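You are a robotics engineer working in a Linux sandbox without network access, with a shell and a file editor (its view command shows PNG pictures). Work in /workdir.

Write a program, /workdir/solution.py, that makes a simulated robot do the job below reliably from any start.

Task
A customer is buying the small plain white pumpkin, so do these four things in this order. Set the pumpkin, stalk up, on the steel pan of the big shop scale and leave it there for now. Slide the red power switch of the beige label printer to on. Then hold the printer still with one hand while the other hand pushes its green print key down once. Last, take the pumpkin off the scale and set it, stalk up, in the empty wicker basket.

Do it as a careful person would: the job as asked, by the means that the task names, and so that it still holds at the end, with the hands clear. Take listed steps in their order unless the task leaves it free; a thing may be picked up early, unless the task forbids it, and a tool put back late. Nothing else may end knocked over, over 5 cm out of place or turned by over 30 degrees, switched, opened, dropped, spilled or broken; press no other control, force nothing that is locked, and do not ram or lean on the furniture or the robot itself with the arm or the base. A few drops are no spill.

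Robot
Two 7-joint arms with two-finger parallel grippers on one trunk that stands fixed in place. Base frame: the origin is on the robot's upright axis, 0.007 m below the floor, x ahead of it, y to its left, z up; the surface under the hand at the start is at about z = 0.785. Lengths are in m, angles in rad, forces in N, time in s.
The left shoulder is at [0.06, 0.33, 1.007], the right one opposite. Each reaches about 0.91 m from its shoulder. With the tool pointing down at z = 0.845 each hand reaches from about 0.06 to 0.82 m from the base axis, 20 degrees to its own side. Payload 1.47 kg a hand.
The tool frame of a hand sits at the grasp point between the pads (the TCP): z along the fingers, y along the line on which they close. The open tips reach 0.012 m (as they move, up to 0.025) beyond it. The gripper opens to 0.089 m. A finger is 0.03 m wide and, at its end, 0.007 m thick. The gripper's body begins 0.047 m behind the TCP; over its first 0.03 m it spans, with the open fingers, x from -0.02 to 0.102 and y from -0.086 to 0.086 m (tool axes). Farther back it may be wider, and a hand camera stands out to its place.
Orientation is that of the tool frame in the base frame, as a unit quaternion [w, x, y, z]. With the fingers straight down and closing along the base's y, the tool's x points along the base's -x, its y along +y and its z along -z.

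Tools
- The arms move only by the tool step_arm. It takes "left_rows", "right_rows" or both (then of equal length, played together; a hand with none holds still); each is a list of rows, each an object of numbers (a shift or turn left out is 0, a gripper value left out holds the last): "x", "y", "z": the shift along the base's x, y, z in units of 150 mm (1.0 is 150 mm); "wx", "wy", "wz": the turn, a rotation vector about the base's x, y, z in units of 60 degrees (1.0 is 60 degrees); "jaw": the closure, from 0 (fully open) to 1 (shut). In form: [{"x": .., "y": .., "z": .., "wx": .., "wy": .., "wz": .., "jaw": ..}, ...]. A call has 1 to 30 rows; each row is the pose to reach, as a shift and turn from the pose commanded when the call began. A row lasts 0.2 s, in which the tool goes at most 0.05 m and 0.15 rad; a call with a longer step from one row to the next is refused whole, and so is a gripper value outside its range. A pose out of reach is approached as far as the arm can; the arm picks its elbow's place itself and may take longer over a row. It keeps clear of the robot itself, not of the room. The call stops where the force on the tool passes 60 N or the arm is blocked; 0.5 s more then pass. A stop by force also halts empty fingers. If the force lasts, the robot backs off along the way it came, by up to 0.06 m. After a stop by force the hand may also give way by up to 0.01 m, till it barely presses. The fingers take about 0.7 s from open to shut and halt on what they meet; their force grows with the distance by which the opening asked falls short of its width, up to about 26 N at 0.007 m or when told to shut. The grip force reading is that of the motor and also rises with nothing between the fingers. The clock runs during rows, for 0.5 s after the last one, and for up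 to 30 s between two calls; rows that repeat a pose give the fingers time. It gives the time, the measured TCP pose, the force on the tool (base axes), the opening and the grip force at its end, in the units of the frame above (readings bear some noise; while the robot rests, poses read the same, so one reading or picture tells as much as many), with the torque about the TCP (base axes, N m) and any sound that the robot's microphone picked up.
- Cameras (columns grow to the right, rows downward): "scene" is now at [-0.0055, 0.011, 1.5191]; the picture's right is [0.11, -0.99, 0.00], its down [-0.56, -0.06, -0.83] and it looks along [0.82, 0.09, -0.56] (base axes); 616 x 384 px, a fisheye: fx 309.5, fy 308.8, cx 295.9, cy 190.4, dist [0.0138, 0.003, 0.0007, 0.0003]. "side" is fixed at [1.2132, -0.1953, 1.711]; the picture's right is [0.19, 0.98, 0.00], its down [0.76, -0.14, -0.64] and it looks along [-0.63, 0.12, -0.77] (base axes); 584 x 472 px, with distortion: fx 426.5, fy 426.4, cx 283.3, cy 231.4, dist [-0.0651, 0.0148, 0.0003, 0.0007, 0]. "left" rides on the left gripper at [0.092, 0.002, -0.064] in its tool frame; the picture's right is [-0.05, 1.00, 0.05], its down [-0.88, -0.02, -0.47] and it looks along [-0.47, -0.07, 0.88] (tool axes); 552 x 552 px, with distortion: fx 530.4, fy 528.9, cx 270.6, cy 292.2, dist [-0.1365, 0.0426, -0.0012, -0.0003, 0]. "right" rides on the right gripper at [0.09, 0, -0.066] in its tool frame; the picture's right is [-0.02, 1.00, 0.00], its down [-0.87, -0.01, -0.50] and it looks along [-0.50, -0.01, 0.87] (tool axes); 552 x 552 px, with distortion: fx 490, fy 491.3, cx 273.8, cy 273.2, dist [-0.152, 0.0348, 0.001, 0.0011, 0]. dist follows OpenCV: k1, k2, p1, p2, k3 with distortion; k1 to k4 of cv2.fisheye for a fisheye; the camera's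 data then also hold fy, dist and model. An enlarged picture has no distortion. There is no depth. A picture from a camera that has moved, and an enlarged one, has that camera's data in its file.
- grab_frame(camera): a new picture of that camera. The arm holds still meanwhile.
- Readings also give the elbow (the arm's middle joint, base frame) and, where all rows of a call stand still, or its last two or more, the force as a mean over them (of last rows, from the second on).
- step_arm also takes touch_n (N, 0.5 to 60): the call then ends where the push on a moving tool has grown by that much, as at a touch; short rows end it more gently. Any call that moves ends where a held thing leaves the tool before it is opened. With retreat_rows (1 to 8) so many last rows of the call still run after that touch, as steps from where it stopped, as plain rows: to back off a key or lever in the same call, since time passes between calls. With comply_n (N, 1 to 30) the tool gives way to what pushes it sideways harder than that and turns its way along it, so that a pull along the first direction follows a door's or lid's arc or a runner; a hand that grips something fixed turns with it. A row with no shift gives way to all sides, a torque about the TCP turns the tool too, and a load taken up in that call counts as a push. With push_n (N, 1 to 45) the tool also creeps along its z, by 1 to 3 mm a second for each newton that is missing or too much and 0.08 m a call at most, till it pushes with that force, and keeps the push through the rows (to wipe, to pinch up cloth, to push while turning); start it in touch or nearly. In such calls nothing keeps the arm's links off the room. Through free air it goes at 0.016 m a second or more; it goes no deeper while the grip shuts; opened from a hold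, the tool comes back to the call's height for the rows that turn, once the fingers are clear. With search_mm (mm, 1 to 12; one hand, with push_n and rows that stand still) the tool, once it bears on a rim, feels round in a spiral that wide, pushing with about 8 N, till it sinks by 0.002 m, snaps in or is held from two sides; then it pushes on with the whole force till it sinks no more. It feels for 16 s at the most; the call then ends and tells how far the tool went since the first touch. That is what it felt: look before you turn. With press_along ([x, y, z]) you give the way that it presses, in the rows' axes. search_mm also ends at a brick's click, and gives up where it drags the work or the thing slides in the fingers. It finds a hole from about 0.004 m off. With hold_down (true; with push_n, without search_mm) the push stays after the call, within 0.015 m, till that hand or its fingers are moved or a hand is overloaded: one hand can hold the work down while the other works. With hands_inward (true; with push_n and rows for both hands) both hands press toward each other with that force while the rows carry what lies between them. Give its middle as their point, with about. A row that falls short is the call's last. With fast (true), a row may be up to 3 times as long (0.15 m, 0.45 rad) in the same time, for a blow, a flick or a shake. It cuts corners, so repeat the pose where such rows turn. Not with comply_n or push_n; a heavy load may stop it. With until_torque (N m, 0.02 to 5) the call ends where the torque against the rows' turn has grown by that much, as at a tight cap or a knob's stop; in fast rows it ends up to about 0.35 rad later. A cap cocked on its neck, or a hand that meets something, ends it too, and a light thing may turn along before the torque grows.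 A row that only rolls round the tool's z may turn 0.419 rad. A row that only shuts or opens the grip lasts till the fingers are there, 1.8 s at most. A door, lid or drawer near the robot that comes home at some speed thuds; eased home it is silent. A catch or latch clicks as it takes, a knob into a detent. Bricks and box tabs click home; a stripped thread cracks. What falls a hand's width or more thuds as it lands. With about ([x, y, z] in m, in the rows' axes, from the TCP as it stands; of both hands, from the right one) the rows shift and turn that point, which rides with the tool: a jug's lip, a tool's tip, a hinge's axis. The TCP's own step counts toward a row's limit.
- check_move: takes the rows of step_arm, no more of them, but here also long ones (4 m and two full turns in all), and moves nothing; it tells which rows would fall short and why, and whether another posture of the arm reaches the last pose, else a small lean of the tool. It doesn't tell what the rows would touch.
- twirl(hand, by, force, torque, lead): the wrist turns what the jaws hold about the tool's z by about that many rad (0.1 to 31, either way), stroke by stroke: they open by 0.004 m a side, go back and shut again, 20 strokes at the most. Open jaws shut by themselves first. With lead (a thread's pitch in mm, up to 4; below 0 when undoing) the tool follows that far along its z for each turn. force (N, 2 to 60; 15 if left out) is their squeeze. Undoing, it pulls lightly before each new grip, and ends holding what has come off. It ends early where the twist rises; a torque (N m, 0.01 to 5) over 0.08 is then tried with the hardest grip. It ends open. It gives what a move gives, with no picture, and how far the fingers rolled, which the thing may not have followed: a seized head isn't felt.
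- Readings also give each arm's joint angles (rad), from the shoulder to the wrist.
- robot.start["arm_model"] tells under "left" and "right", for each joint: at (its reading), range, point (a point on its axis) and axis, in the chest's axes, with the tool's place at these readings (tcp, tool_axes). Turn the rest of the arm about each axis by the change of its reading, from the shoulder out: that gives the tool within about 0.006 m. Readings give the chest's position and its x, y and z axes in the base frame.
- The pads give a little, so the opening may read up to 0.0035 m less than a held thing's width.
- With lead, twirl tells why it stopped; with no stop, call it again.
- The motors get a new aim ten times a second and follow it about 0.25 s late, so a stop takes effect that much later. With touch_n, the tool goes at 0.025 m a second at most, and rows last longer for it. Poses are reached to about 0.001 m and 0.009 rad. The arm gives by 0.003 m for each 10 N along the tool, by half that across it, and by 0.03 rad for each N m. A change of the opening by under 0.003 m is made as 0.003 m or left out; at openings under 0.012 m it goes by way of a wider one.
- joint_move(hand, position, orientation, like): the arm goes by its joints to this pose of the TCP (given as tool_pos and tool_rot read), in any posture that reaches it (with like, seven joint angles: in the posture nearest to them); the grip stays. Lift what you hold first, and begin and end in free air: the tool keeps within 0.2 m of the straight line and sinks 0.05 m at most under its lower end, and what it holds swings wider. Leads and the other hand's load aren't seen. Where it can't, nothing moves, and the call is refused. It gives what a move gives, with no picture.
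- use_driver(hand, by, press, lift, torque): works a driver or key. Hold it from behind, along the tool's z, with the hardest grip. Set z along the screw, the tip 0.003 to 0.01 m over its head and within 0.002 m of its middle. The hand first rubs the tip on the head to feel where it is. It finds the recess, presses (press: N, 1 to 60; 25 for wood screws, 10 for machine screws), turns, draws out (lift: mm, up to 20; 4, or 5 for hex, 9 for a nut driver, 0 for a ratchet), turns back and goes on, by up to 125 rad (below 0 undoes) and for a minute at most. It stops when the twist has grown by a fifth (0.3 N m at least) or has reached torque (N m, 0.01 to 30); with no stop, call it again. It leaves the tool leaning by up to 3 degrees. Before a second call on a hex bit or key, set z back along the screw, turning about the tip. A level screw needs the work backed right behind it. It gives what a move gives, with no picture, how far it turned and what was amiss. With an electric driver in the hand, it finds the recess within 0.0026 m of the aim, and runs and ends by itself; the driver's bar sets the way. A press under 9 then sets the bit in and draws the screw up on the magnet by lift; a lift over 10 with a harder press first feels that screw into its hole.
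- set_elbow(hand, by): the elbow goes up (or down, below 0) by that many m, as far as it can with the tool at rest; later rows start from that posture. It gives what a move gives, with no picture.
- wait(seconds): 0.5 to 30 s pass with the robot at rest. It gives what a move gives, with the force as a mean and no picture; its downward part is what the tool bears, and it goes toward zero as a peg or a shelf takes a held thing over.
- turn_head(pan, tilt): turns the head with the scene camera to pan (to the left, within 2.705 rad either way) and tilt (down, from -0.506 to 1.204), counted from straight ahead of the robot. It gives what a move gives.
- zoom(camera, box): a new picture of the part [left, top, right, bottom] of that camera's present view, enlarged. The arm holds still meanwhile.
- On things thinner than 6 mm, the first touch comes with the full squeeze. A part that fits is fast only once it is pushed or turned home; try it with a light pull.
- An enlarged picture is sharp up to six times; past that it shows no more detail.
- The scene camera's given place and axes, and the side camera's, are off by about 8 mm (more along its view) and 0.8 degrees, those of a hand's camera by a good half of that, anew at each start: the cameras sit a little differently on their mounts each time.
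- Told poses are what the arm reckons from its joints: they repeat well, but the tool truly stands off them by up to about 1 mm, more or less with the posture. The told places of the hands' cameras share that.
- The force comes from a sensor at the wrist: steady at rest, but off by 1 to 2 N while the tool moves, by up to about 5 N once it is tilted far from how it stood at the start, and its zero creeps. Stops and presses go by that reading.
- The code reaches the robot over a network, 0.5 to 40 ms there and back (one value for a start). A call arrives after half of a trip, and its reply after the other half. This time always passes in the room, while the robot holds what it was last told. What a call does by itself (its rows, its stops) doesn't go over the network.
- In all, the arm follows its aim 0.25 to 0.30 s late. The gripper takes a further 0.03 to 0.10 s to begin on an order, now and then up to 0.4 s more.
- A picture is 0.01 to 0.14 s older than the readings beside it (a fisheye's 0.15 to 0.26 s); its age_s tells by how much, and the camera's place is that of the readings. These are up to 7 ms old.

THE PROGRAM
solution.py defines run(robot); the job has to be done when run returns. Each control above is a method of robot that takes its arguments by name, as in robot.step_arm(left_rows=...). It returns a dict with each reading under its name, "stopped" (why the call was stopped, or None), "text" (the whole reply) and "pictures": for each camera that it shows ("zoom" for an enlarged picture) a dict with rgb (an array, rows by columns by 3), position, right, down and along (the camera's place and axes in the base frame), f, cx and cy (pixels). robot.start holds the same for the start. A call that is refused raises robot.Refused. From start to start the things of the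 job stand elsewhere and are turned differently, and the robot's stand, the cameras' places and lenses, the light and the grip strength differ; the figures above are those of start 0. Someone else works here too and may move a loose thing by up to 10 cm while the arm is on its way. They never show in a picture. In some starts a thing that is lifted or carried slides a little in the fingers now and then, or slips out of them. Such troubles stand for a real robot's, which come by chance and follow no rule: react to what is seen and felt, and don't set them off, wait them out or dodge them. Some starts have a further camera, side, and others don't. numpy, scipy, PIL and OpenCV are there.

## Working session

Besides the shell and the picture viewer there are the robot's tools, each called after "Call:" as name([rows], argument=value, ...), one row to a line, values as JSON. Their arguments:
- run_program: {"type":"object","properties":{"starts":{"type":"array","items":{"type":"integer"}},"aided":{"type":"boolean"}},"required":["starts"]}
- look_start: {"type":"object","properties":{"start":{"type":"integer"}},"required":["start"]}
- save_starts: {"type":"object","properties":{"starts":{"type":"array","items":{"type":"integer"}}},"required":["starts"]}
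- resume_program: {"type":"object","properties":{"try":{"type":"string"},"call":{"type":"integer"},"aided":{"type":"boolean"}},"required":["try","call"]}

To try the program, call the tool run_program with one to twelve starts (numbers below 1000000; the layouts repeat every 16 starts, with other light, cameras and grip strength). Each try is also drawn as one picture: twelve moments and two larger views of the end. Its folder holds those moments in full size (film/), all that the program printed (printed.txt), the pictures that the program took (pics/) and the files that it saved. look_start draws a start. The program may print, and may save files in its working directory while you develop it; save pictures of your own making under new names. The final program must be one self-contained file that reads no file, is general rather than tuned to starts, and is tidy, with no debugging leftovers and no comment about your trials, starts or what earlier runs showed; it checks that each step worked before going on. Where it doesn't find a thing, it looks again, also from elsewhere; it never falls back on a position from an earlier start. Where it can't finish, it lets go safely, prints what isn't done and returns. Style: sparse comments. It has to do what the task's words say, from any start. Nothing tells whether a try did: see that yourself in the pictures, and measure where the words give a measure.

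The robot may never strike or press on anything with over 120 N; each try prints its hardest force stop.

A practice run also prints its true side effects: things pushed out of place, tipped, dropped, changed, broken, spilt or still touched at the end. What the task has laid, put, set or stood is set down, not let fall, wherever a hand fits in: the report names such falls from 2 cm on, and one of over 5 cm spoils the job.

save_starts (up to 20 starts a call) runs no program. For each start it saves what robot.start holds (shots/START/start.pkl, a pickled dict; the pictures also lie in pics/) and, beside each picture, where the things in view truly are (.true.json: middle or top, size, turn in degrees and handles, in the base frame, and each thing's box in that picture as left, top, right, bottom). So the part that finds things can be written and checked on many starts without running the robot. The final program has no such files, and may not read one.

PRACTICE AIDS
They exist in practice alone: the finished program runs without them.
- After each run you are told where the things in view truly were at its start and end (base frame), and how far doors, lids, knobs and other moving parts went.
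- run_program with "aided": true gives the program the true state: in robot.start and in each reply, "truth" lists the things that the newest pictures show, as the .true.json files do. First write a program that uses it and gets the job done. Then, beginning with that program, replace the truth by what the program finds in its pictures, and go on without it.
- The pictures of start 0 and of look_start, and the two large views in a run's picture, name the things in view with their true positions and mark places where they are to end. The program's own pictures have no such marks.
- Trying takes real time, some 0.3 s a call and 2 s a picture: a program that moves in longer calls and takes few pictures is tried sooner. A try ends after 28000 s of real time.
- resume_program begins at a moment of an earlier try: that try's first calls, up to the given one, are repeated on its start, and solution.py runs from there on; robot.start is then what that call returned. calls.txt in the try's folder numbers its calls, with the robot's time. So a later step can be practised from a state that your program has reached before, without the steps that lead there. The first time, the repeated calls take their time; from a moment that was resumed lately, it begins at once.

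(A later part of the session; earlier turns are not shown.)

```bash
cd /workdir && cat src/3_things.py
```

```text
# ---------------------------------------------------------------- finding things

@dataclass(eq=False)
class Thing:
    """The point under a thing's middle, its turn, its size against its model, and how well the model fits."""
    foot: np.ndarray
    yaw: float = 0.0
    size: float = 1.0
    fit: float = 0.0

    def at(self, points):
        return self.foot + self.size * np.asarray(points) @ yawed(self.yaw).T

    def local(self, points):
        return (np.asarray(points) - self.foot) @ yawed(self.yaw) / self.size

    def fitted(self, score, step):
        def varied(x):
            return Thing(at_height(x, self.foot[2]), *x[2:])

        x, fit = maximise(lambda x: score(varied(x)), [*self.foot[:2], self.yaw, self.size], step * np.r_[1, 1, 12, 6])
        return replace(varied(x), fit=fit)


def maximise(score, start, steps):
    options = dict(initial_simplex=np.eye(len(steps) + 1)[:, 1:], xatol=1 / 30, fatol=1)
    best = minimize(lambda x: -score(start + x * steps), 0 * steps, method="Nelder-Mead", options=options)
    return start + best.x * steps, -best.fun


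def best_of(things, least):
    return max((thing for thing in things if thing.fit > least), key=lambda thing: thing.fit, default=None)


def grid(xs, ys, zs):
    return np.array(list(itertools.product(*map(np.atleast_1d, (xs, ys, zs)))), float)


def ring(radius, z, count):
    angles = np.arange(count) * 2 * np.pi / count
    return np.column_stack([radius * np.cos(angles), radius * np.sin(angles), np.full(count, z)])


def frame(low, high, z, count):
    """Points along the sides of a level rectangle, and their outward normals."""
    xs, ys = np.linspace(low, high, count + 2)[1:-1].T
    points = np.vstack([grid(low[0], ys, z), grid(high[0], ys, z), grid(xs, low[1], z), grid(xs, high[1], z)])
    return points, np.repeat([[-1, 0, 0], [1, 0, 0], [0, -1, 0], [0, 1, 0]], count, axis=0)


def steps_across(view, thing, edges, gap):
    """How the tones just inside a thing's edges differ from those just outside."""
    points, normals = edges
    inside, outside = view.sample(view.tones, thing.at([points - gap * normals, points + gap * normals]))
    return (inside - outside) * (inside * outside != 0)


def spots(view, mix, radius, z, count):
    """The places at height z where a patch of that radius stands out most in a mix of the tones."""
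    sigma = .7 * radius * view.lens[0, 0] / max(view.place[2] - z, .05)
    image = view.tones @ np.float32(mix)
    peak = (cv2.GaussianBlur(image, (0, 0), sigma) - cv2.GaussianBlur(image, (0, 0), 2 * sigma)) * view.valid
    rows, columns = np.nonzero((peak == ndimage.maximum_filter(peak, int(4 * sigma) | 1)) & (peak > 0))
    order = np.argsort(-peak[rows, columns])[:count]
    return view.on_plane(np.column_stack([columns, rows])[order], z)


# Models at size 1. The scale's x points away from its front, the basket's along its short side.
PAN_HALF, PAN_TOP = np.array([.11, .148]), .1055
SCALE_MARKS = np.vstack([
    grid(np.linspace(-.1, .09, 12), (-.153, .153), .102), grid(-.12, np.linspace(-.14, .14, 15), .094),
    grid((-.162, -.156), (-.063, -.057), .066), grid(-.16, np.linspace(.065, .095, 4), .063)])
BASKET_HALF, BASKET_RIM, BASKET_FLOOR = np.array([.12, .164]), .118, .009
BASKET_MARKS = np.vstack([frame(-BASKET_HALF, BASKET_HALF, BASKET_RIM, 10)[0],
                          frame((-.08, -.12), (.08, .12), BASKET_FLOOR, 4)[0]])

# The printer's x points to its front; the switch slides along y, toward the key.
PRINTER_TOP, KEY_STROKE, SWITCH_STROKE = .075, .004, .016
KEY, SWITCH = np.array([.044, .03, .0875]), np.array([.044, -.044, .0928])
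SWITCH_SIDE, FAR_WALL = np.array([.044, -.0495, .08]), np.array([.044, .063, .061])
PANEL_EDGES = frame((-.0095, -.06), (.07, .06), PRINTER_TOP, 12)
KEY_EDGES = frame(KEY[:2] - (.013, .016), KEY[:2] + (.013, .016), KEY[2] - .001, 5)


# The pumpkin as balls (in mm) about its centre, narrowest along x; the brown eyes are its stalk and its navel.
PUMPKIN = .001 * np.array([
    (-13.7, -5.6, -4.2, 27.5), (-20.6, -9.8, -1.0, 22.7), (-25.4, -13.5, 4.8, 18.4), (-25.8, -14.5, 10.3, 17.5),
    (-24.1, -14.8, 14.9, 15.8), (-10.3, -23.1, 7.2, 22.4), (-5.3, -14.7, -9.8, 23.4), (-7.7, -28.7, 5.2, 19.7),
    (-4.1, -19.0, -1.2, 26.9), (7.9, -19.8, -10.7, 22.0), (13.7, -30.0, 3.1, 22.1), (11.9, -25.2, -5.3, 22.8),
    (21.8, -16.5, -4.0, 22.4), (30.7, -23.0, -0.5, 13.2), (25.2, -18.9, 3.0, 18.7), (16.8, -11.4, -10.1, 21.5),
    (20.3, 4.6, 0.3, 25.0), (20.3, 6.1, -5.6, 23.0), (15.9, 5.1, -13.1, 20.1), (11.6, 15.9, -12.3, 20.5),
    (17.3, 23.9, 8.8, 16.0), (19.9, 27.6, 3.1, 14.8), (11.5, 19.2, -4.9, 24.7), (15.8, 27.7, -5.5, 17.1),
    (5.1, 32.4, 12.2, 15.2), (4.1, 27.9, -0.9, 20.5), (3.3, 33.7, -11.1, 14.6), (-0.2, 29.1, -16.2, 15.1),
    (-0.7, 32.2, 12.0, 17.2), (-1.9, 37.4, 15.2, 12.0), (-16.3, 28.2, 11.1, 16.4), (-13.9, 22.2, 7.5, 22.3),
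    (-11.5, 14.9, -11.7, 22.2), (-13.5, 17.0, 0.9, 24.4), (-24.2, 6.3, -9.2, 17.2), (-21.7, 5.1, -15.0, 15.9),
    (-24.1, 5.2, -0.5, 19.7), (-20.0, 3.2, 3.1, 23.4), (-29.9, 1.7, 9.6, 12.8), (-19.4, 0.7, 9.7, 21.0)])
STALK, NAVEL = np.array([.0043, .0019, .0262]), np.array([-.0024, .0017, -.0309])
BROWN, SPOKES = np.array([-.5, .7, 1]), ring(1, 0, 72)


@dataclass(eq=False)
class Pumpkin(Thing):
    """The pumpkin, lying any way up."""
    axes: np.ndarray = field(default_factory=partial(np.eye, 3))

    @property
    def tilt(self):
        return np.arccos(np.clip(self.axes[2, 2], -1, 1))

    @property
    def upright(self):
        return self.tilt < .25

    @cached_property
    def centre(self):
        return self.at(((PUMPKIN[:, 3] - PUMPKIN[:, :3] @ self.axes[2]).max() - .0014) * UP)

    def farther(self, view, factor):
        """The pumpkin that looks the same in a view, but is so many times as far off."""
        return replace(self, foot=view.place + (self.foot - view.place) * factor, size=self.size * factor)


def find_in_relief(relief, marks, yaws, sizes, least):
    """The placing of a model at which the relief best bears out its marks."""
    coarse = ndimage.maximum_filter(relief.agreement, 3)[:, ::2, ::2]
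    rows, columns = coarse.shape[1:]
    coarse, guesses = np.pad(coarse, [(0, 0), (32, 32), (32, 32)]), []
    for yaw, size in itertools.product(yaws, sizes):
        offsets = Thing(np.zeros(3), yaw, size).at(marks) / relief.CELL / [2, 2, 1]
        total = sum(coarse[k, i:i + rows, j:j + columns] for i, j, k in np.int32(offsets + [32.5, 32.5, .5]))
        cell = at_height(np.unravel_index(np.argmax(total), total.shape), 0)
        guesses.append(Thing(relief.corner + 2 * relief.CELL * cell, yaw, size, total.max()))
    guesses.sort(key=lambda thing: -thing.fit)
    return best_of((guess.fitted(lambda thing: relief.agreement_at(thing.at(marks)).mean(), .004)
                    for guess in guesses[:4]), least)


def find_scale(relief):
    return find_in_relief(relief, SCALE_MARKS, np.arange(-.6, .61, .06), np.arange(.88, 1.13, .03), .25)


def find_basket(relief, size):
    return find_in_relief(relief, BASKET_MARKS, np.arange(-1.56, 1.57, .06), size * np.array([.97, 1, 1.03]), .25)


def printer_score(view, gap, thing):
    panel = steps_across(view, thing, PANEL_EDGES, gap) @ [1, 0, -1]
    key = steps_across(view, thing, KEY_EDGES, gap) @ [-.5, -1, 0]
    return sum(np.tanh(steps / .5).sum() / max(np.count_nonzero(steps), .6 * len(steps)) for steps in (panel, key))


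def find_printer(views, counter, size, last=None):
    """The printer, known by a green key on a pale panel."""
    guesses = [(np.inf, views[0], last)] if last else []
    for view in views:
        for key in spots(view, (0, -1, 0), .014 * size, counter + KEY[2] * size, 3):
            for yaw in np.arange(0, 2 * np.pi, .12):
                thing = Thing(key - size * yawed(yaw) @ KEY, yaw, size)
                guesses.append((printer_score(view, .005, thing), view, thing))
    found = []
    for _, view, thing in sorted(guesses, key=lambda guess: -guess[0])[:3]:
        for gap in (.003, .0012):
            thing = thing.fitted(partial(printer_score, view, gap), gap / 2)
        found.append(thing)
    return best_of(found, .6)


def switch_travel(view, printer):
    """How far the switch stands toward on, as a share of its stroke; None if it isn't seen."""
    along = np.arange(-.01, .03, .0005)
    tones = view.sample(view.tones, printer.at(SWITCH + grid(np.linspace(-.005, .005, 5), along, -.002)))
    red = np.ma.masked_equal(tones[:, 1], 0).reshape(5, -1).mean(0)
    red = (red - red.min()).filled(0)
    knob = along[red > max(red.max() / 2, .15)]
    return float(knob.mean() / SWITCH_STROKE) if 16 < len(knob) < 40 else None


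def find_eyes(view, support, size):
    """Places that look like a brown eye amid a disc of plain white skin, and how much so."""
    eyes = spots(view, BROWN, .005 * size, support + .059 * size, 250)
    skin = np.vstack([ring(.013, 0, 12), ring(.023, 0, 18), ring(.033, -.005, 24)])
    around, beyond = (np.ma.masked_equal(view.sample(view.tones, eyes[:, None] + size * points), 0)
                      for points in (skin, ring(.062, -.025, 24)))
    tone = np.ma.median(around, axis=1)
    brown = (view.sample(view.tones, eyes) - tone).dot(BROWN)
    mottle = around.std(axis=1).dot([.3, 1, 1])
    bounded = .4 + np.tanh(np.ma.median(abs(beyond - tone[:, None]).sum(2), axis=1) / .6)
    lighter, _, yellower = (tone - np.median(view.tones[::4, ::4], axis=(0, 1))).T
    white = np.exp(3 * np.minimum(lighter - .25, 0) - 2 * np.maximum(yellower, -.3))
    return eyes, (white * bounded * brown / (mottle + .02)).filled(0) * (around[..., 0].count(axis=1) > 30)


def has_moved(view, pumpkin):
    """Whether the stalk ought to show in a view, and doesn't."""
    shifts, stalk = np.linspace(-.005, .005, 11), pumpkin.centre + pumpkin.size * pumpkin.axes @ STALK
    probes = grid(shifts, shifts, 0)[:, None] + np.vstack([ring(.002, 0, 6), ring(.01, 0, 12)])
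    brown = view.sample(view.tones, stalk + probes @ pumpkin.axes.T) @ BROWN
    contrast = brown[:, :6].mean(1) - np.percentile(brown[:, 6:], 80, axis=1)
    return unit(view.place - stalk) @ pumpkin.axes[:, 2] > .52 and contrast.max() < .3


def amid_wicker(view, pumpkin):
    """Whether a strong weave shows all round the pumpkin."""
    patches = ring(.08, 0, 12)[:, None] + grid(*[np.linspace(-.008, .008, 9)] * 2, 0)
    light = view.sample(view.tones, pumpkin.at(patches))[..., 0]
    return np.percentile(abs(np.diff(light)).mean(1), 25) > .07


def outline(axes, eye, distance):
    """How far the pumpkin reaches from an eye along each spoke, seen from that distance up the z axis."""
    centres = (PUMPKIN[:, :3] - eye) @ axes.T
    along = centres @ SPOKES.T
    inside = PUMPKIN[:, 3:] ** 2 + along ** 2 - (centres[:, :2] ** 2).sum(1, keepdims=True)
    return ((along + np.sqrt(abs(inside))) * (inside > 0) / (1 - centres[:, 2:] / distance)).max(0)


TIPPINGS = np.array([turn(v) for v in grid(*[np.arange(-10, 11) * .12] * 2, 0) if v @ v < 1.5])
ASPECTS = [(eye, tippings, np.array([outline(axes, eye, .25) for axes in tippings]))
           for eye, tippings in ((STALK, TIPPINGS), (NAVEL, TIPPINGS * [1, -1, -1]))]


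def fit_outline(view, spot, size):
    """The pumpkin with an eye at spot that best explains the edges; it fits if its outline shows round plain skin."""
    sight, step, spokes = view.place - spot, .00025, np.arange(len(SPOKES))
    facing, distance = turn_onto(UP, sight), np.linalg.norm(sight)
    tones = view.sample(view.tones, spot + SPOKES[:, None] * step * np.arange(440)[:, None] @ facing.T)

    def contrast(gap):
        inner, outer = np.roll(tones, gap, 1), np.roll(tones, -gap, 1)
        return np.linalg.norm((inner - outer) * (inner * outer != 0) * [4, 6, 6], axis=2)

    def along_outline(edges, eye, x):
        axes = turn(x[:3])
        reach = x[3] * outline(axes, eye, distance / x[3])
        values = ndimage.map_coordinates(edges, [spokes, reach / step], order=1)
        return np.average(values, weights=reach) * (abs(axes[2, 2]) > .3)

    def refined(edges, eye, x, spread):
        x, score = maximise(partial(along_outline, edges, eye), x, spread * np.array([1, 1, 1, .5]))
        return score, eye, x

    coarse, fine, guesses = np.tanh(contrast(8)), contrast(3), []
    for eye, tippings, outlines in ASPECTS:
        sizes = size * np.array([.96, 1, 1.04])
        reaches = np.int32(sizes[:, None, None] * outlines / step + .5)
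        scores = np.array([np.roll(coarse, -spin, 0)[spokes, reaches].mean(2) for spin in spokes])
        best = scores.max((1, 2))
        for spin in np.argsort(-best * (best == ndimage.maximum_filter1d(best, 5, mode="wrap")))[:4]:
            i, j = np.unravel_index(np.argmax(scores[spin]), scores.shape[1:])
            turned = turn_between(np.eye(3), yawed(heading(SPOKES[spin])) @ tippings[j])
            guesses.append(refined(coarse, eye, np.r_[turned, sizes[i]], .04))
    _, eye, x = refined(np.tanh(fine), *max(guesses, key=lambda guess: guess[0])[1:], .02)
    shows = np.float32(fine > np.roll(fine, 11, 1) + np.roll(fine, -11, 1))
    marked = np.mean([along_outline(np.float32(fine > 1.2), eye, x * [1, 1, 1, k]) for k in np.arange(.3, .9, .05)])
    found = Pumpkin(0 * UP, size=x[3], fit=along_outline(shows, eye, x) - 2 * marked, axes=facing @ turn(x[:3]))
    centre = spot - found.size * found.axes @ eye
    if found.tilt < .06:
        found = replace(found, axes=yawed(heading(found.axes[:, 0])))
    return replace(found, foot=centre - found.centre)


def find_pumpkins(views, support, size):
    """What may be the pumpkin on a surface at height support."""
    seen = [(view, *eye) for view in views for eye in zip(*find_eyes(view, support, size)) if eye[1] > 1]
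    if not seen:
        return []
    views, eyes, likeness = map(np.array, zip(*seen))
    distances = np.linalg.norm(eyes[:, None] - eyes, axis=2)
    votes, found = (distances < .006) @ likeness, []
    while votes.any() and len(found) < 8 and not best_of(found, .8):
        same = distances[np.argmax(votes)] < .006
        votes[same] = 0
        view, eye = min(zip(views[same], eyes[same]), key=lambda pair: apart(pair[0].place, pair[1]))
        pumpkin = fit_outline(view, eye, size)
        found.append(pumpkin.farther(view, view.share_to(pumpkin.foot, support)))
    return [thing for thing in found if abs(thing.size / size - 1) < .06]
```

```bash
cd /workdir && cat src/4_room.py
```

```text
# ---------------------------------------------------------------- planning

def walls(inner, outer, bottom, top):
    (a, b), (c, d) = inner, outer
    return [((x0, y0, bottom), (x1, y1, top))
            for x0, x1, y0, y1 in ((a, c, -d, d), (-c, -a, -d, d), (-c, c, b, d), (-c, c, -d, -b))]


# The known things as boxes (low corner, high corner) at size 1.
BOXES = {
    "counter": [((-2, -2, -1), (2, 2, 0))],
    "scale": [((-.198, -.155, 0), (.13, .155, .072)), ((-.125, -.155, 0), (.13, .155, PAN_TOP)),
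              ((.11, -.12, 0), (.25, .12, .5))],
    "basket": walls((.097, .142), (.12, .165), 0, .06) + walls((.105, .151), (.128, .172), .06, .123),
    "printer": [((-.103, -.061, 0), (.07, .061, PRINTER_TOP)), ((-.103, -.061, 0), (-.008, .061, .083)),
                ((-.026, -.018, 0), (-.014, .018, .098)), ((.07, -.02, 0), (.1, .02, .05)),
                ((.031, .0135, 0), (.057, .046, KEY[2])), ((.033, -.05, 0), (.055, -.023, SWITCH[2]))],
    "pumpkin": [((-.048, -.048, 0), (.048, .048, .075))]}


class Room:
    """The things of the job, and everything else that the hands must keep clear of."""

    def __init__(self, relief, **things):
        self.things = dict(things, counter=Thing(relief.corner * UP))
        self.corner, self.voxel, self.counter = relief.corner, 2 * relief.CELL, relief.corner[2]
        self.top = relief.skyline()
        flat = ndimage.distance_transform_edt(abs(self.top[..., 2] - self.counter) < .006) * relief.CELL > .075
        self.bare = (self.top * [1, 1, 0] + self.counter * UP)[::12, ::12][flat[::12, ::12]]
        self.beside, self.free = np.inf, None
        self.cut_out(things)

    def cut_out(self, things):
        """Take known things out of the skyline, and measure the free space round the rest."""
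        for name, thing in things.items():
            local = thing.local(self.top)[..., :2]
            low, high = np.min(BOXES[name], (0, 1))[:2], np.max(BOXES[name], (0, 1))[:2]
            self.beside = np.minimum(self.beside, np.linalg.norm(local - np.clip(local, low, high), axis=2))
        height = (self.top[..., 2] - self.counter) * (self.beside > .018)
        height = np.where(self.beside < .05, ndimage.grey_opening(height, 7), ndimage.grey_opening(height, 3))
        tall = ndimage.maximum_filter(ndimage.grey_opening(height * (height > .16), 5), 5)
        height = np.maximum(height, tall)[::2, ::2]
        levels = np.arange(80) * self.voxel
        self.free = ndimage.distance_transform_edt((levels > height[..., None]) | (height[..., None] < .012))

    def put(self, name, thing):
        self.things[name] = thing
        if self.gap_at(thing.at(.025 * UP), ignoring=self.things) < .001:
            self.cut_out({name: thing})

    def clearance(self, balls, above=-np.inf, ignoring=()):
        """The least gap around each set of balls; what reaches no higher than above doesn't count."""
        centres = balls[..., :3]
        cells = np.moveaxis((centres - self.corner) / self.voxel, -1, 0)
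        gap = ndimage.map_coordinates(self.free, cells, order=1, mode="nearest") * self.voxel
        for name, thing in self.things.items():
            local = thing.local(centres)
            for low, high in BOXES[name] if name not in ignoring else ():
                if thing.at(high)[2] > above:
                    gap = np.minimum(gap, thing.size * np.linalg.norm(local - np.clip(local, low, high), axis=-1))
        return (gap - balls[..., 3]).min(-1)

    def gap_at(self, points, ignoring=("counter", "pumpkin")):
        return self.clearance(np.insert(np.atleast_2d(points), 3, 0, axis=1), ignoring=ignoring)

    def route(self, chain, start, end, hand, margin, other, ignoring=()):
        """Poses from above start to above end that keep margin from the room and clear of the other arm."""
        spin = np.subtract(*chain.bearing(end)) - np.subtract(*chain.bearing(start))
        tip, shift = turn_between(start[1], yawed(-spin) @ end[1]), end[0] - start[0]
        shares = np.linspace(0, 1, 4 + int(max(np.linalg.norm(shift) / .03, np.linalg.norm([*tip, spin]) / .11)))
        rots = np.array([yawed(share * spin) @ turn(share * tip) @ start[1] for share in shares])
        rises, paths = np.arange(0, .45, .01), []
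        for bow in (0, .07, -.07, .14, -.14, .22, -.22):
            aside = bow * yawed(heading(shift))[:, 1]
            places = start[0] + np.outer(shares, shift) + np.outer(4 * shares * (1 - shares), aside)
            balls = placed(hand, (places + rises[:, None, None] * UP, rots))
            clear = self.clearance(balls, ignoring=ignoring) > margin
            if clear[-1].all():
                z = places[:, 2] + ndimage.maximum_filter1d(rises[np.argmax(clear, 0)], 3)
                places[:, 2] = np.minimum(np.maximum.accumulate(z), np.maximum.accumulate(z[::-1])[::-1])
                paths.append((abs(bow) + places[:, 2].max() + places[:, 2].mean(), list(zip(places, rots))))
        for _, path in sorted(paths, key=lambda item: item[0]):
            if all(self.admits(chain, pose, hand, other) for pose in [end] + path[::-1]):
                return path
        return None

    def admits(self, chain, pose, hand, other):
        q = chain.posture(pose)
        if q is None:
            return False
        balls = chain.balls(q, hand)
        return gap_between(balls, other) > .01 and self.clearance(balls[-5:]) > .01


# A wide pumpkin fits the jaws only with their line leaning: its width at size 1 for each lean.
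JAW_SPAN = .0888
WIDTHS = {-40: .0838, -30: .0864, -20: .0875, -10: .0868, 0: .0865, 10: .0865,
          16: .0861, 22: .0856, 26: .0842, 30: .0835, 33: .0822, 36: .0802}
TILTS = (-28, -18, -10, 0, 10, 18, 27, 36)
APPROACH = .09

# Stood on its edge like this, the pumpkin rolls toward its base.
ON_EDGE, ROLL_OUT = turn([1.35, 0, 0]), .06


def righted(pumpkin):
    """The pumpkin turned as far toward stalk up as one hold allows."""
    return pumpkin if pumpkin.upright else replace(pumpkin, axes=np.eye(3) if pumpkin.tilt < 1.7 else ON_EDGE)


def placings_at(pumpkin, feet, centre, spread):
    """The pumpkin at each of these feet and turned every way; the nearer to centre, the better."""
    return [replace(pumpkin, foot=foot, axes=yawed(yaw) @ pumpkin.axes, fit=-(apart(foot, centre) / spread) ** 2)
            for foot in feet for yaw in np.arange(24) * np.pi / 12]


class Grip:
    """A way to hold the pumpkin: the lean of the jaws' line, the side that the hand comes from, and its tilt."""
    lift, margin, climb = .035, .03, .4

    def __init__(self, pumpkin, lean, side, tilt):
        size, self.lean, self.width = pumpkin.size, lean, pumpkin.size * WIDTHS[lean]
        jaws = yawed(np.interp(lean, (10, 30), (0, .14))) @ turn([0, -np.radians(lean), 0])[:, 0]
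        level = unit(np.cross(pumpkin.axes[2], jaws))
        self.rot = np.column_stack([jaws, level, np.cross(jaws, level)]) @ pointing(side * np.pi / 2, np.radians(tilt))
        self.offset, slope = side * np.interp(tilt, (-16, 16, 36), (-.005, .005, .003)) * level, 0
        for placing, least in ((pumpkin, -1), (righted(pumpkin), 0)):
            up = np.cross(jaws, np.cross(placing.axes[2], jaws))
            self.offset += up / (up @ up) * max(self.sunk(placing), least)
            slope = max(slope, np.degrees(abs(np.arcsin(jaws @ placing.axes[2]))))
        self.cost = (8 * shortfall(JAW_SPAN - self.width, -.0002, .0025) + (slope / 25) ** 2
                     + (max(slope - 27, 0) / 3) ** 2 * (1 + abs(tilt) / 36) + .6 * ((tilt - 8) / 20) ** 2)
        body = (size * ring(.018, 0, 6) - self.offset) @ self.rot
        self.loaded = np.vstack([OPEN_HAND, np.column_stack([body, np.full(6, .034 * size)])])

    def sunk(self, pumpkin):
        """How far the open fingers would reach into what bears the pumpkin."""
        place, rot = self.on(pumpkin)
        return pumpkin.foot[2] + .001 - (place + OPEN_TIPS @ rot.T)[:, 2].min()

    def pose(self, centre, axes):
        return centre + axes @ self.offset, axes @ self.rot

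    def on(self, pumpkin):
        return self.pose(pumpkin.centre, pumpkin.axes)


class ShoulderGrip(Grip):
    """A shallow hold from any side, good only for sliding the pumpkin."""
    lift, margin, climb = .004, 0, .015

    def __init__(self, pumpkin, azimuth, tilt):
        self.rot, self.cost, self.loaded = pumpkin.axes.T @ pointing(azimuth, tilt), 4 * tilt ** 2, OPEN_HAND
        self.offset = -.005 * self.rot[:, 2]


def handling_costs(room, arms, grips, placings):
    """For each arm, grip and placing of the pumpkin: how awkward it is to take or leave it there."""
    centres, axes = np.array([p.centre for p in placings]), np.array([p.axes for p in placings])
    swept = np.vstack([OPEN_HAND - (0, 0, back, 0) for back in np.arange(0, APPROACH + .01, .03)])
    floor, costs = placings[0].foot[2], np.zeros((len(arms), len(grips), len(placings)))
    for i, grip in enumerate(grips):
        pose = grip.pose(centres, axes)
        costs[:, i] = [np.max([arm.chain.strain(p) for p in (pose, moved(pose, .05 * UP), backed(pose, APPROACH))], 0)
                       for arm in arms]
        costs[:, i] += shortfall((placed(PALM, pose) @ [0, 0, 1, -1]).min(1) - floor, .006, .015)
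        near = np.isfinite(costs[:, i]).any(0)
        gap = room.clearance(placed(swept, (pose[0][near], pose[1][near])), floor + .012, ["pumpkin"])
        costs[:, i, near] += 3 * shortfall(gap, -.002, .025)
    return costs


def site_costs(room, arms, grips, site):
    own = np.array([grip.cost for grip in grips])[:, None]
    return handling_costs(room, arms, grips, site) + own - [p.fit for p in site]


def on_the_way(room, arms, grips, site, later_site):
    """The site, with each placing marked down by how awkward it is to go on from there."""
    if not site or not later_site:
        return site
    onward = handling_costs(room, arms, grips, site) + site_costs(room, arms, grips, later_site).min(2, keepdims=True)
    return [replace(p, fit=p.fit - min(cost, 30)) for p, cost in zip(site, onward.min((0, 1)))]


def transfers(room, arms, grips, pumpkin, site):
    """Ways (arm, grip, placing) to bring the pumpkin to a site, the best first."""
    total = handling_costs(room, arms, grips, [pumpkin]) + site_costs(room, arms, grips, site)
    for _ in range(40):
        a, g, p = np.unravel_index(np.argmin(total), total.shape)
        if np.isinf(total[a, g, p]):
            return
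        total[a, g] = np.inf
        yield arms[a], grips[g], site[p]


STANDOFF = .008


@dataclass
class Contact:
    """An arm, the pose at which its shut fingers touch, and the way that they push."""
    arm: Arm
    pose: tuple
    way: np.ndarray
    idle: np.ndarray = None

    @property
    def poised(self):
        return moved(self.pose, -STANDOFF * self.way)

    @property
    def offset(self):
        return self.arm.pose[0] - self.pose[0]

    @property
    def force(self):
        return self.arm.read("force") - self.idle

    def ease(self, push):
        """A step toward pushing this hard and not at all sideways; True once that holds."""
        excess = self.force + push * self.way
        return np.linalg.norm(excess) < 2.5 or self.arm.shift(.0003 * excess / max(1, np.linalg.norm(excess) / 15))


def fingertip(rot, direction):
    """The part of the shut fingers' end that leads in a direction, from the TCP."""
    corners = SHUT_TIP @ np.swapaxes(rot, -1, -2)
    weights = np.exp(corners @ direction / .001)[..., None]
    return (weights * corners).sum(-2) / weights.sum(-2)


def finger_postures(yaw):
    return np.array([yawed(yaw + azimuth) @ turn([0, -tilt, 0]) @ pointing(roll, 0)
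                     for azimuth in np.arange(12) * np.pi / 6 for tilt in (.15, .35, .55, .75)
                     for roll in np.arange(8) * np.pi / 4])


def pressing(rots, spot):
    """Poses that put the shut fingers down on a spot, and their costs."""
    return (spot - fingertip(rots, -UP), rots), rots[:, 2, 1] ** 2 + 1 - rots[:, 2, 2] ** 2, -UP


def pushing(rots, spot, way):
    """Poses from which the shut fingers, reaching down to a spot, push it a level way; and their costs."""
    lead, sole = fingertip(rots, way), (SHUT_TIP @ rots[:, 2].T).min(0)
    fits = (lead[:, 2] - sole < .007) & (rots[..., 2] @ way > -.01)
    askew = 2 * (rots[..., 0] @ way) * (rots[..., 1] @ way)
    costs = np.where(fits, 2 * askew ** 2 + 1 - rots[:, 2, 2] ** 2, np.inf)
    return (spot - np.column_stack([lead[:, :2], sole]), rots), costs, way


def two_handed(room, arms, holds, push, stroke):
    """Pairs of contacts that hold the printer and work it, the best first; best of all, they oppose each other."""
    def usable(arm, poses, costs, way, reach):
        balls = np.concatenate([placed(SHUT_HAND, moved(poses, shift * way)) for shift in (-STANDOFF, reach)], 1)
        costs = (costs + arm.chain.strain(poses) + arm.chain.strain(backed(poses, APPROACH))
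                 + shortfall(room.clearance(balls, ignoring=["printer"]), .005, .04)
                 + shortfall(room.clearance(placed(SHUT_HAND[:-3], poses)), .004, .012)
                 + shortfall(-(poses[1] @ arm.lens_axis)[:, 2], .6, .8))
        if not reach:
            costs += 2 * shortfall(room.clearance(placed(SHUT_FINGERS, poses), above=panel + .002), .005, .01)
        return [(costs[i], Contact(arm, (poses[0][i], poses[1][i]), way), balls[i])
                for i in np.argsort(costs)[:120] if costs[i] < 9]

    pairs, panel = [], room.things["printer"].at(PRINTER_TOP * UP)[2]
    for (holder, pusher), hold in itertools.product((arms, arms[::-1]), holds):
        for (a, first, held), (b, second, swept) in itertools.product(usable(holder, *hold, 0),
                                                                      usable(pusher, *push, stroke + .004)):
            spread = holder.side * (backed(first.pose, .27)[0] - backed(second.pose, .27)[0])[1]
            if spread > .08:
                cost = a + b + shortfall(spread, .08, .25) + 3 * shortfall(gap_between(held, swept), .012, .035)
                pairs.append((cost + 10 * first.way @ second.way, first, second))
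    for cost, first, second in sorted(pairs, key=lambda pair: pair[0])[:400]:
        q = first.arm.chain.posture(first.pose)
        if cost < np.inf and q is not None and room.admits(second.arm.chain, second.pose, SHUT_HAND,
                                                           first.arm.chain.balls(q, SHUT_HAND)):
            yield first, second
```

```bash
cd /workdir && cat src/5_job.py
```

```text
# ---------------------------------------------------------------- the job

class Job:
    def __init__(self, robot):
        self.readings = dict(robot.start)
        self.arms = [Arm(robot, name, self.readings) for name in ("right", "left")]
        self.room, self.things, self.jammed = None, {}, []

    def look_around(self):
        relief = survey(self.arms)
        counter, scale = relief.corner[2], find_scale(relief)
        printer = scale and find_printer(relief.views, counter, scale.size)
        basket = printer and find_basket(relief, printer.size)
        if not basket:
            raise Trouble("not all things of the job are to be seen")
        last = self.things.get("pumpkin")
        pumpkin = (best_of((found for support in (0, PAN_TOP * scale.size)
                            for found in find_pumpkins(relief.views, counter + support, printer.size)), .4)
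                   or last or Pumpkin(basket.foot, size=printer.size))
        pumpkin = replace(pumpkin, size=(last or pumpkin).size)
        self.room = Room(relief, scale=scale, basket=basket, printer=printer, pumpkin=pumpkin)
        self.things = self.room.things

    # ---- getting about

    def other(self, arm):
        return self.arms[arm is self.arms[0]]

    def other_balls(self, arm):
        other = self.other(arm)
        return other.chain.balls(other.angles, other.hand)

    def follow_route(self, arm, pose):
        for margin in (.05, .025, .008):
            path = self.room.route(arm.chain, arm.pose, pose, arm.hand, margin, self.other_balls(arm))
            if path:
                rise = path[:1] if arm.distance_to(path[0]) > .002 else []
                legs = (rise, .02), (path[1:], .045), ([pose], .02)
                return all(arm.go(*leg, step=step) for leg, step in legs if leg)
        return False

    def travel(self, arm, pose):
        """Bring the empty hand to a pose, unwinding the arm if need be; False if there is no way."""
        there = not arm.wound and self.follow_route(arm, pose)
        if arm.wound:
            self.park(arm)
            there = self.follow_route(arm, pose)
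        return there

    def park(self, arm):
        rest = arm.rest(self.room.counter)
        if arm.distance_to(rest) > .02 and not self.follow_route(arm, rest):
            arm.move((at_height(arm.pose[0], rest[0][2]), arm.pose[1]))
        if arm.distance_to(rest) > .02 or abs(arm.angles[2]) > .5:
            arm.swing(rest)

    def look_down(self, spot, height):
        """A picture from as nearly straight above a spot as a hand gets."""
        arms = sorted(self.arms, key=lambda arm: apart(arm.chain.shoulder, spot) + apart(arm.pose[0], spot))
        offsets = sorted(itertools.product((0, .02, .05, .1, .2), (0, .06, -.05, .13, .2)),
                         key=lambda offset: 2 * offset[0] + abs(offset[1]))
        for (nearer, rise), arm, swivel in itertools.product(offsets, arms, (0, .7, -.7)):
            out = heading(spot - arm.chain.shoulder)
            pose = arm.viewing(spot + yawed(out) @ (-nearer, 0, height + rise), spot, out + swivel)
            if arm.chain.spare_reach(pose) > .008 and self.room.clearance(placed(OPEN_HAND, pose)) > .03:
                self.park(self.other(arm))
                if self.travel(arm, pose):
                    if arm.hand is not OPEN_HAND:
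                        arm.jaw(0)
                    return arm.look()
        return None

    def search(self, name, find):
        """Find a thing anew from straight above it, looking over the whole counter if need be."""
        last = self.things[name].foot
        elsewhere = grid((.3, .55, .8), np.linspace(-.62, .62, 6), self.room.counter)
        for i, spot in enumerate([last, last, *sorted(elsewhere, key=partial(apart, last))]):
            for close in (i == 0, True, True):
                view = self.look_down(spot, .27 if close else .45)
                found = view and find(view)
                if not found:
                    break
                if close and apart(found.foot, spot) < .02:
                    if found.fit < .62:
                        break
                    self.room.put(name, found)
                    return found, view
                spot = found.foot
        raise Trouble(f"the {name} is not to be found")

    # ---- the pumpkin

    def support_under(self, place, margin=0.0):
        """What would bear a thing at this place, and its height."""
        for name, half, top in (("scale", PAN_HALF, PAN_TOP), ("basket", BASKET_HALF, BASKET_FLOOR)):
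            if (abs(self.things[name].local(place)[:2]) < half - margin).all():
                return name, self.things[name].at(top * UP)[2]
        return "counter", self.room.counter

    def pumpkin_in(self, view):
        """The pumpkin in a view from above. Off the counter, its apparent size tells how high it stands."""
        known, counter, guesses = self.things["pumpkin"], self.room.counter, []
        for support in (known.foot[2], *np.arange(counter, counter + .12, .07 * (view.place[2] - counter))):
            if not best_of(guesses, .8):
                guesses += find_pumpkins([view], support, known.size)
        found = best_of(guesses, .45)
        if not found:
            return None
        factor, on_counter = known.size / found.size, view.share_to(found.foot, counter)
        if abs(factor - on_counter) < .026 and self.support_under(found.foot)[0] == "counter":
            factor = on_counter
        return found.farther(view, factor)

    def pan_site(self, pumpkin):
        scale = self.things["scale"]
        feet = scale.at(grid((-.04, -.02, 0), np.linspace(-.07, .07, 5), PAN_TOP))
        return placings_at(righted(pumpkin), feet, scale.foot, .09)

    def basket_site(self, pumpkin):
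        basket = self.things["basket"]
        feet = basket.at(grid((-.025, 0, .025), np.linspace(-.06, .06, 5), BASKET_FLOOR))
        return placings_at(righted(pumpkin), feet, basket.foot, .12)

    def counter_site(self, pumpkin):
        near = self.things["scale"].foot * [.6, 0, 1], pumpkin.foot
        feet = [foot for spot in near for foot in sorted(self.room.bare, key=partial(apart, spot))[:12]]
        return placings_at(pumpkin, np.unique(feet, axis=0), pumpkin.foot, .4)

    def righting_site(self, pumpkin):
        site = self.counter_site(righted(pumpkin))
        site = [replace(p, foot=p.foot + ROLL_OUT * at_height(p.axes[:, 2], 0)) for p in site]
        return [p for p in site if self.room.gap_at(p.centre) > .06]

    def sliding_site(self, pumpkin):
        """Placings on the surface that the pumpkin lies on, with nothing in between."""
        site = {"scale": self.pan_site, "basket": self.basket_site, "counter": self.counter_site}
        start = pumpkin.at(.05 * UP)
        narrowest = min(self.room.gap_at(start), .045) - .004
        feet = [foot for foot in np.unique([p.foot for p in site[self.support_under(start)[0]](pumpkin)], axis=0)
                if self.room.gap_at(np.linspace(start, at_height(foot, start[2]), 30)) > narrowest]
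        return [replace(p, fit=-10 * apart(p.foot, start) - np.linalg.norm(turn_between(p.axes, pumpkin.axes)))
                for p in placings_at(pumpkin, feet, start, 1)]

    def carry_path(self, arm, grip, goal):
        """Poses from where the pumpkin stands to goal, or None."""
        other = self.other(arm)
        parked = other.chain.balls(other.chain.posture(other.rest(self.room.counter)), OPEN_HAND)
        pumpkin = self.things["pumpkin"]
        start, end = grip.on(pumpkin), grip.on(goal)
        path, stages = [start, moved(start, grip.lift * UP)], [end]
        if pumpkin.tilt - goal.tilt > 1:
            stages.insert(0, (end[0], turn_onto(goal.axes @ pumpkin.axes[2], UP) @ end[1]))
        for pose in [moved(stage, grip.lift * UP) for stage in stages]:
            route = self.room.route(arm.chain, path[-1], pose, grip.loaded, grip.margin, parked, ["pumpkin"])
            if not route or max(place[2] for place, _ in route) > pose[0][2] + grip.climb:
                return None
            path += route
        return None if arm.chain.posture(end) is None else [*path, pose, end]

    def plan(self, site, later_site=None):
        """Bring a hand up to the pumpkin, to take it to a site: straight, by way of the counter, or sliding first."""
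        pumpkin = self.things["pumpkin"]
        firm = [Grip(pumpkin, *way) for way in itertools.product(WIDTHS, (1, -1), TILTS)]
        firm = [grip for grip in firm if grip.cost < np.inf]
        for grip in firm:
            grip.cost += 2 * sum(grip.lean <= lean + 4 + 10 * (lean < 10) for lean in self.jammed)
        shallow = [ShoulderGrip(pumpkin, i * np.pi / 8, tilt) for i in range(16) for tilt in (0, .3)]
        for grips, first, then in ((firm, site, later_site), (firm, self.counter_site, site),
                                   (shallow, self.sliding_site, self.counter_site)):
            placings = on_the_way(self.room, self.arms, firm, first(pumpkin), then and then(pumpkin))
            for arm, grip, goal in transfers(self.room, self.arms, grips, pumpkin, placings) if placings else ():
                path = self.carry_path(arm, grip, goal)
                if path:
                    self.park(self.other(arm))
                    if self.travel(arm, backed(path[0], APPROACH)) and arm.reaches(path):
                        return arm, grip, path
        raise Trouble("no hand can get at the pumpkin")

    def bring_pumpkin(self, onto, *sites):
        carried = False
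        for attempt in range(12):
            pumpkin, view = self.search("pumpkin", self.pumpkin_in)
            name, level = self.support_under(pumpkin.foot, .04)
            if carried and name == onto and pumpkin.upright:
                if abs(pumpkin.foot[2] - level) > .02 or (onto == "basket" and not amid_wicker(view, pumpkin)):
                    raise Trouble(f"the {onto} is no longer where it was")
                return
            arm, grip, path = self.plan(*sites) if pumpkin.tilt < .7 else self.plan(self.righting_site)
            arm.jaw(0)
            arm.unladen, carried = arm.steady_force()[2], False
            if isinstance(grip, ShoulderGrip):
                self.slide(arm, path)
            elif self.pick(arm, grip, .0035 + .0007 * attempt):
                carried = self.carry(arm, path)
        raise Trouble("the pumpkin doesn't get there")

    def note_place(self, arm):
        foot = at_height(arm.pose[0], self.support_under(arm.pose[0])[1])
        self.things["pumpkin"] = replace(self.things["pumpkin"], foot=foot)

    def slide(self, arm, path):
        wedged = arm.move(path[0], step=.002, touch_n=5)
        if arm.jaw(.07 if wedged else 1) > .04:
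            short = arm.pose[0] - path[0][0]
            arm.move(*[moved(pose, short) for pose in path[1:]], step=.005, turn_step=.08, touch_n=15)
            self.note_place(arm)
        self.release(arm)

    def pick(self, arm, grip, tolerance):
        """Take the pumpkin just off its support. Jaws that close too far hold it only by its shoulder."""
        pumpkin = self.things["pumpkin"]
        pose = grip.on(pumpkin)
        if not arm.move(backed(pose, .06), step=.005, touch_n=4) and not has_moved(arm.look(), pumpkin):
            if not arm.move(backed(pose, .018), step=.004, touch_n=5) or arm.distance_to(pose) < .025:
                arm.move(backed(pose, -.005), step=.0012, touch_n=6)
            if (pose[0] - arm.pose[0]) @ pose[1][:, 2] > .005:
                self.jammed.append(grip.lean)
            elif arm.jaw(1) > grip.width - tolerance:
                arm.shift(.012 * UP, step=.004)
                if arm.read("width") > grip.width - tolerance and arm.load() > .6:
                    return True
                self.set_down(arm, pose[0][2])
        self.release(arm)
        return False

    def carry(self, arm, path):
        """Carry the pumpkin along a path and set it down, or else take it back; False if it slips out."""
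        least, weight = arm.read("width") - .02, arm.unladen - arm.read("mean force")[2]

        def landed(pose):
            force, held = arm.steady_force()[2], arm.read("width") > least
            arm.unladen = force + weight * held
            return not held or self.set_down(arm, pose[0][2])

        stopped = (arm.move(path[1], step=.007) or arm.move(path[2], step=.02)
                   or arm.move(*path[3:-2], step=.02, turn_step=.12) or arm.distance_to(path[-3]) > .02
                   or arm.move(path[-2], step=.005, touch_n=5))
        barred = (stopped and arm.read("width") > least) or not landed(path[-1])
        if barred:
            passed = np.argmin([arm.distance_to(pose) + .1 * arm.angle_to(pose) for pose in path])
            arm.move(*path[max(passed - 1, 1):0:-1], step=.02, turn_step=.12)
            landed(path[0])
        held = arm.read("width") > least
        self.note_place(arm)
        self.release(arm)
        if held and barred:
            raise Trouble("the way with the pumpkin is barred")
        return held

    def set_down(self, arm, z):
        """Lower the load till it is borne, at a TCP height of about z; False if nothing bears it."""
        for i in range(30):
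            if arm.load() < .4:
                return True
            if i % 3 == 0:
                stopped = arm.move((at_height(arm.pose[0], z - .015), arm.pose[1]), step=.0012, touch_n=2)
                if stopped and "blocked" in stopped:
                    break
            arm.shift(-.0012 * UP)
        return False

    def release(self, arm):
        """Open, rise off the pumpkin and draw back; if it sticks between the open jaws, rock it free."""
        arm.jaw(0)
        start, rot = arm.pose
        up = unit(np.cross(rot[:, 1], np.cross(UP, rot[:, 1])))
        for _ in range(24):
            arm.shift(.008 * up, step=.003)
            if arm.load() > .9:
                self.set_down(arm, start[2])
                arm.move(*[(arm.pose[0] + .0008 * i * up, turn(angle * rot[:, 1]) @ rot)
                           for i, angle in enumerate((0, .12, -.12, .12, -.12, 0))], step=.003, turn_step=.08)
            elif (arm.pose[0] - start) @ up > .054 + .04 * rot[:, 2] @ up:
                return arm.move(backed(arm.pose, APPROACH - .015), step=.007)
        raise Trouble("the pumpkin sticks in the hand")

    def weigh(self):
        self.bring_pumpkin("scale", self.pan_site, self.basket_site)

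    def pack(self):
        self.bring_pumpkin("basket", self.basket_site)

    # ---- the printer

    def printer_in(self, view):
        known = self.things["printer"]
        return find_printer([view], self.room.counter, known.size, known)

    def printer_stands(self, arm):
        """Whether this arm's camera sees the printer where it was found."""
        printer = self.things["printer"]
        now = printer.fitted(partial(printer_score, arm.look(), .003), .001)
        return now.fit > .3 and apart(now.at(KEY), printer.at(KEY)) < .008

    def poise(self, contact):
        if not self.printer_stands(contact.arm):
            return False
        contact.idle = contact.arm.steady_force()
        return not contact.arm.move(contact.poised, step=.005, touch_n=3)

    def take_hold(self, hold, force):
        """Stand the fingers against the printer's side, or press them on its top with this force."""
        arm = hold.arm
        if not hold.way[2]:
            arm.move(hold.pose, step=.002, touch_n=3)
        elif arm.shift(-.016 * UP, step=.0012, touch_n=3) and abs(hold.offset[2]) < .005:
            for _ in range(12):
                if hold.ease(force):
                    break
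        else:
            return False
        hold.pose = arm.pose
        return True

    def push_home(self, hold, work, stroke, running):
        """Push a control till, late in its stroke, it resists more than while it ran."""
        arm, clicks = work.arm, work.arm.clicks
        arm.move(work.pose, step=.002)
        for _ in range(45):
            stopped = arm.shift((.002 + work.offset @ work.way) * work.way - work.offset)
            push, gone = -work.force @ work.way, (work.offset - hold.offset) @ work.way
            if arm.clicks > clicks:
                running = min(running, push)
            elif gone < .55 * stroke:
                running = max(running, push)
            if push > running + 5:
                return True
            if stopped or np.linalg.norm(work.force) > 50 or gone > stroke + .006:
                break
            if np.linalg.norm(hold.offset) > .0015:
                hold.arm.shift(-hold.offset)
        return arm.clicks > clicks

    def let_go(self, hold, work):
        """Take the strain off both hands together where they oppose each other, then draw them away."""
        for contacts in [(work, hold)] if hold.way @ work.way < -.5 else [(work,), (hold,)]:
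            contacts = [contact for contact in contacts if contact.idle is not None]
            for _ in range(15):
                if all([contact.ease(0) for contact in contacts]):
                    break
            for contact in contacts:
                contact.arm.shift(-STANDOFF * contact.way, step=.003)
                contact.arm.move(backed(contact.arm.pose, APPROACH), step=.02)

    def work_printer(self, holds, push, stroke, hold_force, least_force):
        """Hold the printer with one hand and push a control home with the other; False if that didn't work."""
        for hold, work in two_handed(self.room, self.arms, holds, push, stroke):
            self.park(work.arm)
            hold.arm.jaw(1)
            work.arm.jaw(1)
            if self.travel(hold.arm, backed(hold.poised, APPROACH)):
                break
        else:
            raise Trouble("both hands can't get at the printer")
        done = (self.poise(hold) and self.take_hold(hold, hold_force)
                and self.travel(work.arm, backed(work.poised, APPROACH)) and self.poise(work)
                and self.push_home(hold, work, stroke, least_force))
        self.let_go(hold, work)
        return done

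    def switch_on(self):
        for force in (0, 0, 12, 24, 36, None):
            printer, view = self.search("printer", self.printer_in)
            if (switch_travel(view, printer) or 0) > .85:
                return
            if force is None:
                raise Trouble("the switch doesn't go to on")
            way, rots = yawed(printer.yaw)[:, 1], finger_postures(printer.yaw)
            holds = [pushing(rots, printer.at(FAR_WALL), -way), pressing(rots, printer.at((.011, .015, PRINTER_TOP)))]
            self.work_printer(holds, pushing(rots, printer.at(SWITCH_SIDE), way),
                              SWITCH_STROKE * printer.size, 30, force)

    def print_label(self):
        for _ in range(5):
            printer, _ = self.search("printer", self.printer_in)
            rots = finger_postures(printer.yaw)
            holds = [pressing(rots, spot) for spot in printer.at(grid(.011, (-.015, -.04), PRINTER_TOP))]
            if self.work_printer(holds, pressing(rots, printer.at(KEY)), KEY_STROKE * printer.size, 14, 15):
                return
        raise Trouble("the print key doesn't go down")

    def stand_clear(self):
        """Set down what is held, and take both hands away."""
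        for arm in self.arms:
            with suppress(Trouble, arm.robot.Refused):
                if self.room and arm.read("width") > .03 and arm.read("grip_force") > 5:
                    self.set_down(arm, self.room.counter)
                    self.release(arm)
                elif self.room and self.room.clearance(placed(arm.hand, arm.pose)) < .02:
                    arm.move(backed(arm.pose, APPROACH), step=.01)
        for arm in sorted(self.arms, key=lambda arm: -arm.side * arm.pose[0][1]) if self.room else ():
            with suppress(Trouble, arm.robot.Refused):
                self.park(arm)


def run(robot):
    job = Job(robot)
    steps = {"setting the pumpkin on the scale": job.weigh, "switching the printer on": job.switch_on,
             "pushing the print key": job.print_label, "setting the pumpkin in the basket": job.pack}
    for _ in range(4):
        try:
            job.look_around()
            for name in list(steps):
                steps[name]()
                del steps[name]
        except (Trouble, robot.Refused) as trouble:
            print(f"Held up: {trouble}.")
        job.stand_clear()
        if not steps:
            print("Done.")
            return
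    print(f"Not done: {', '.join(steps)}.")
```

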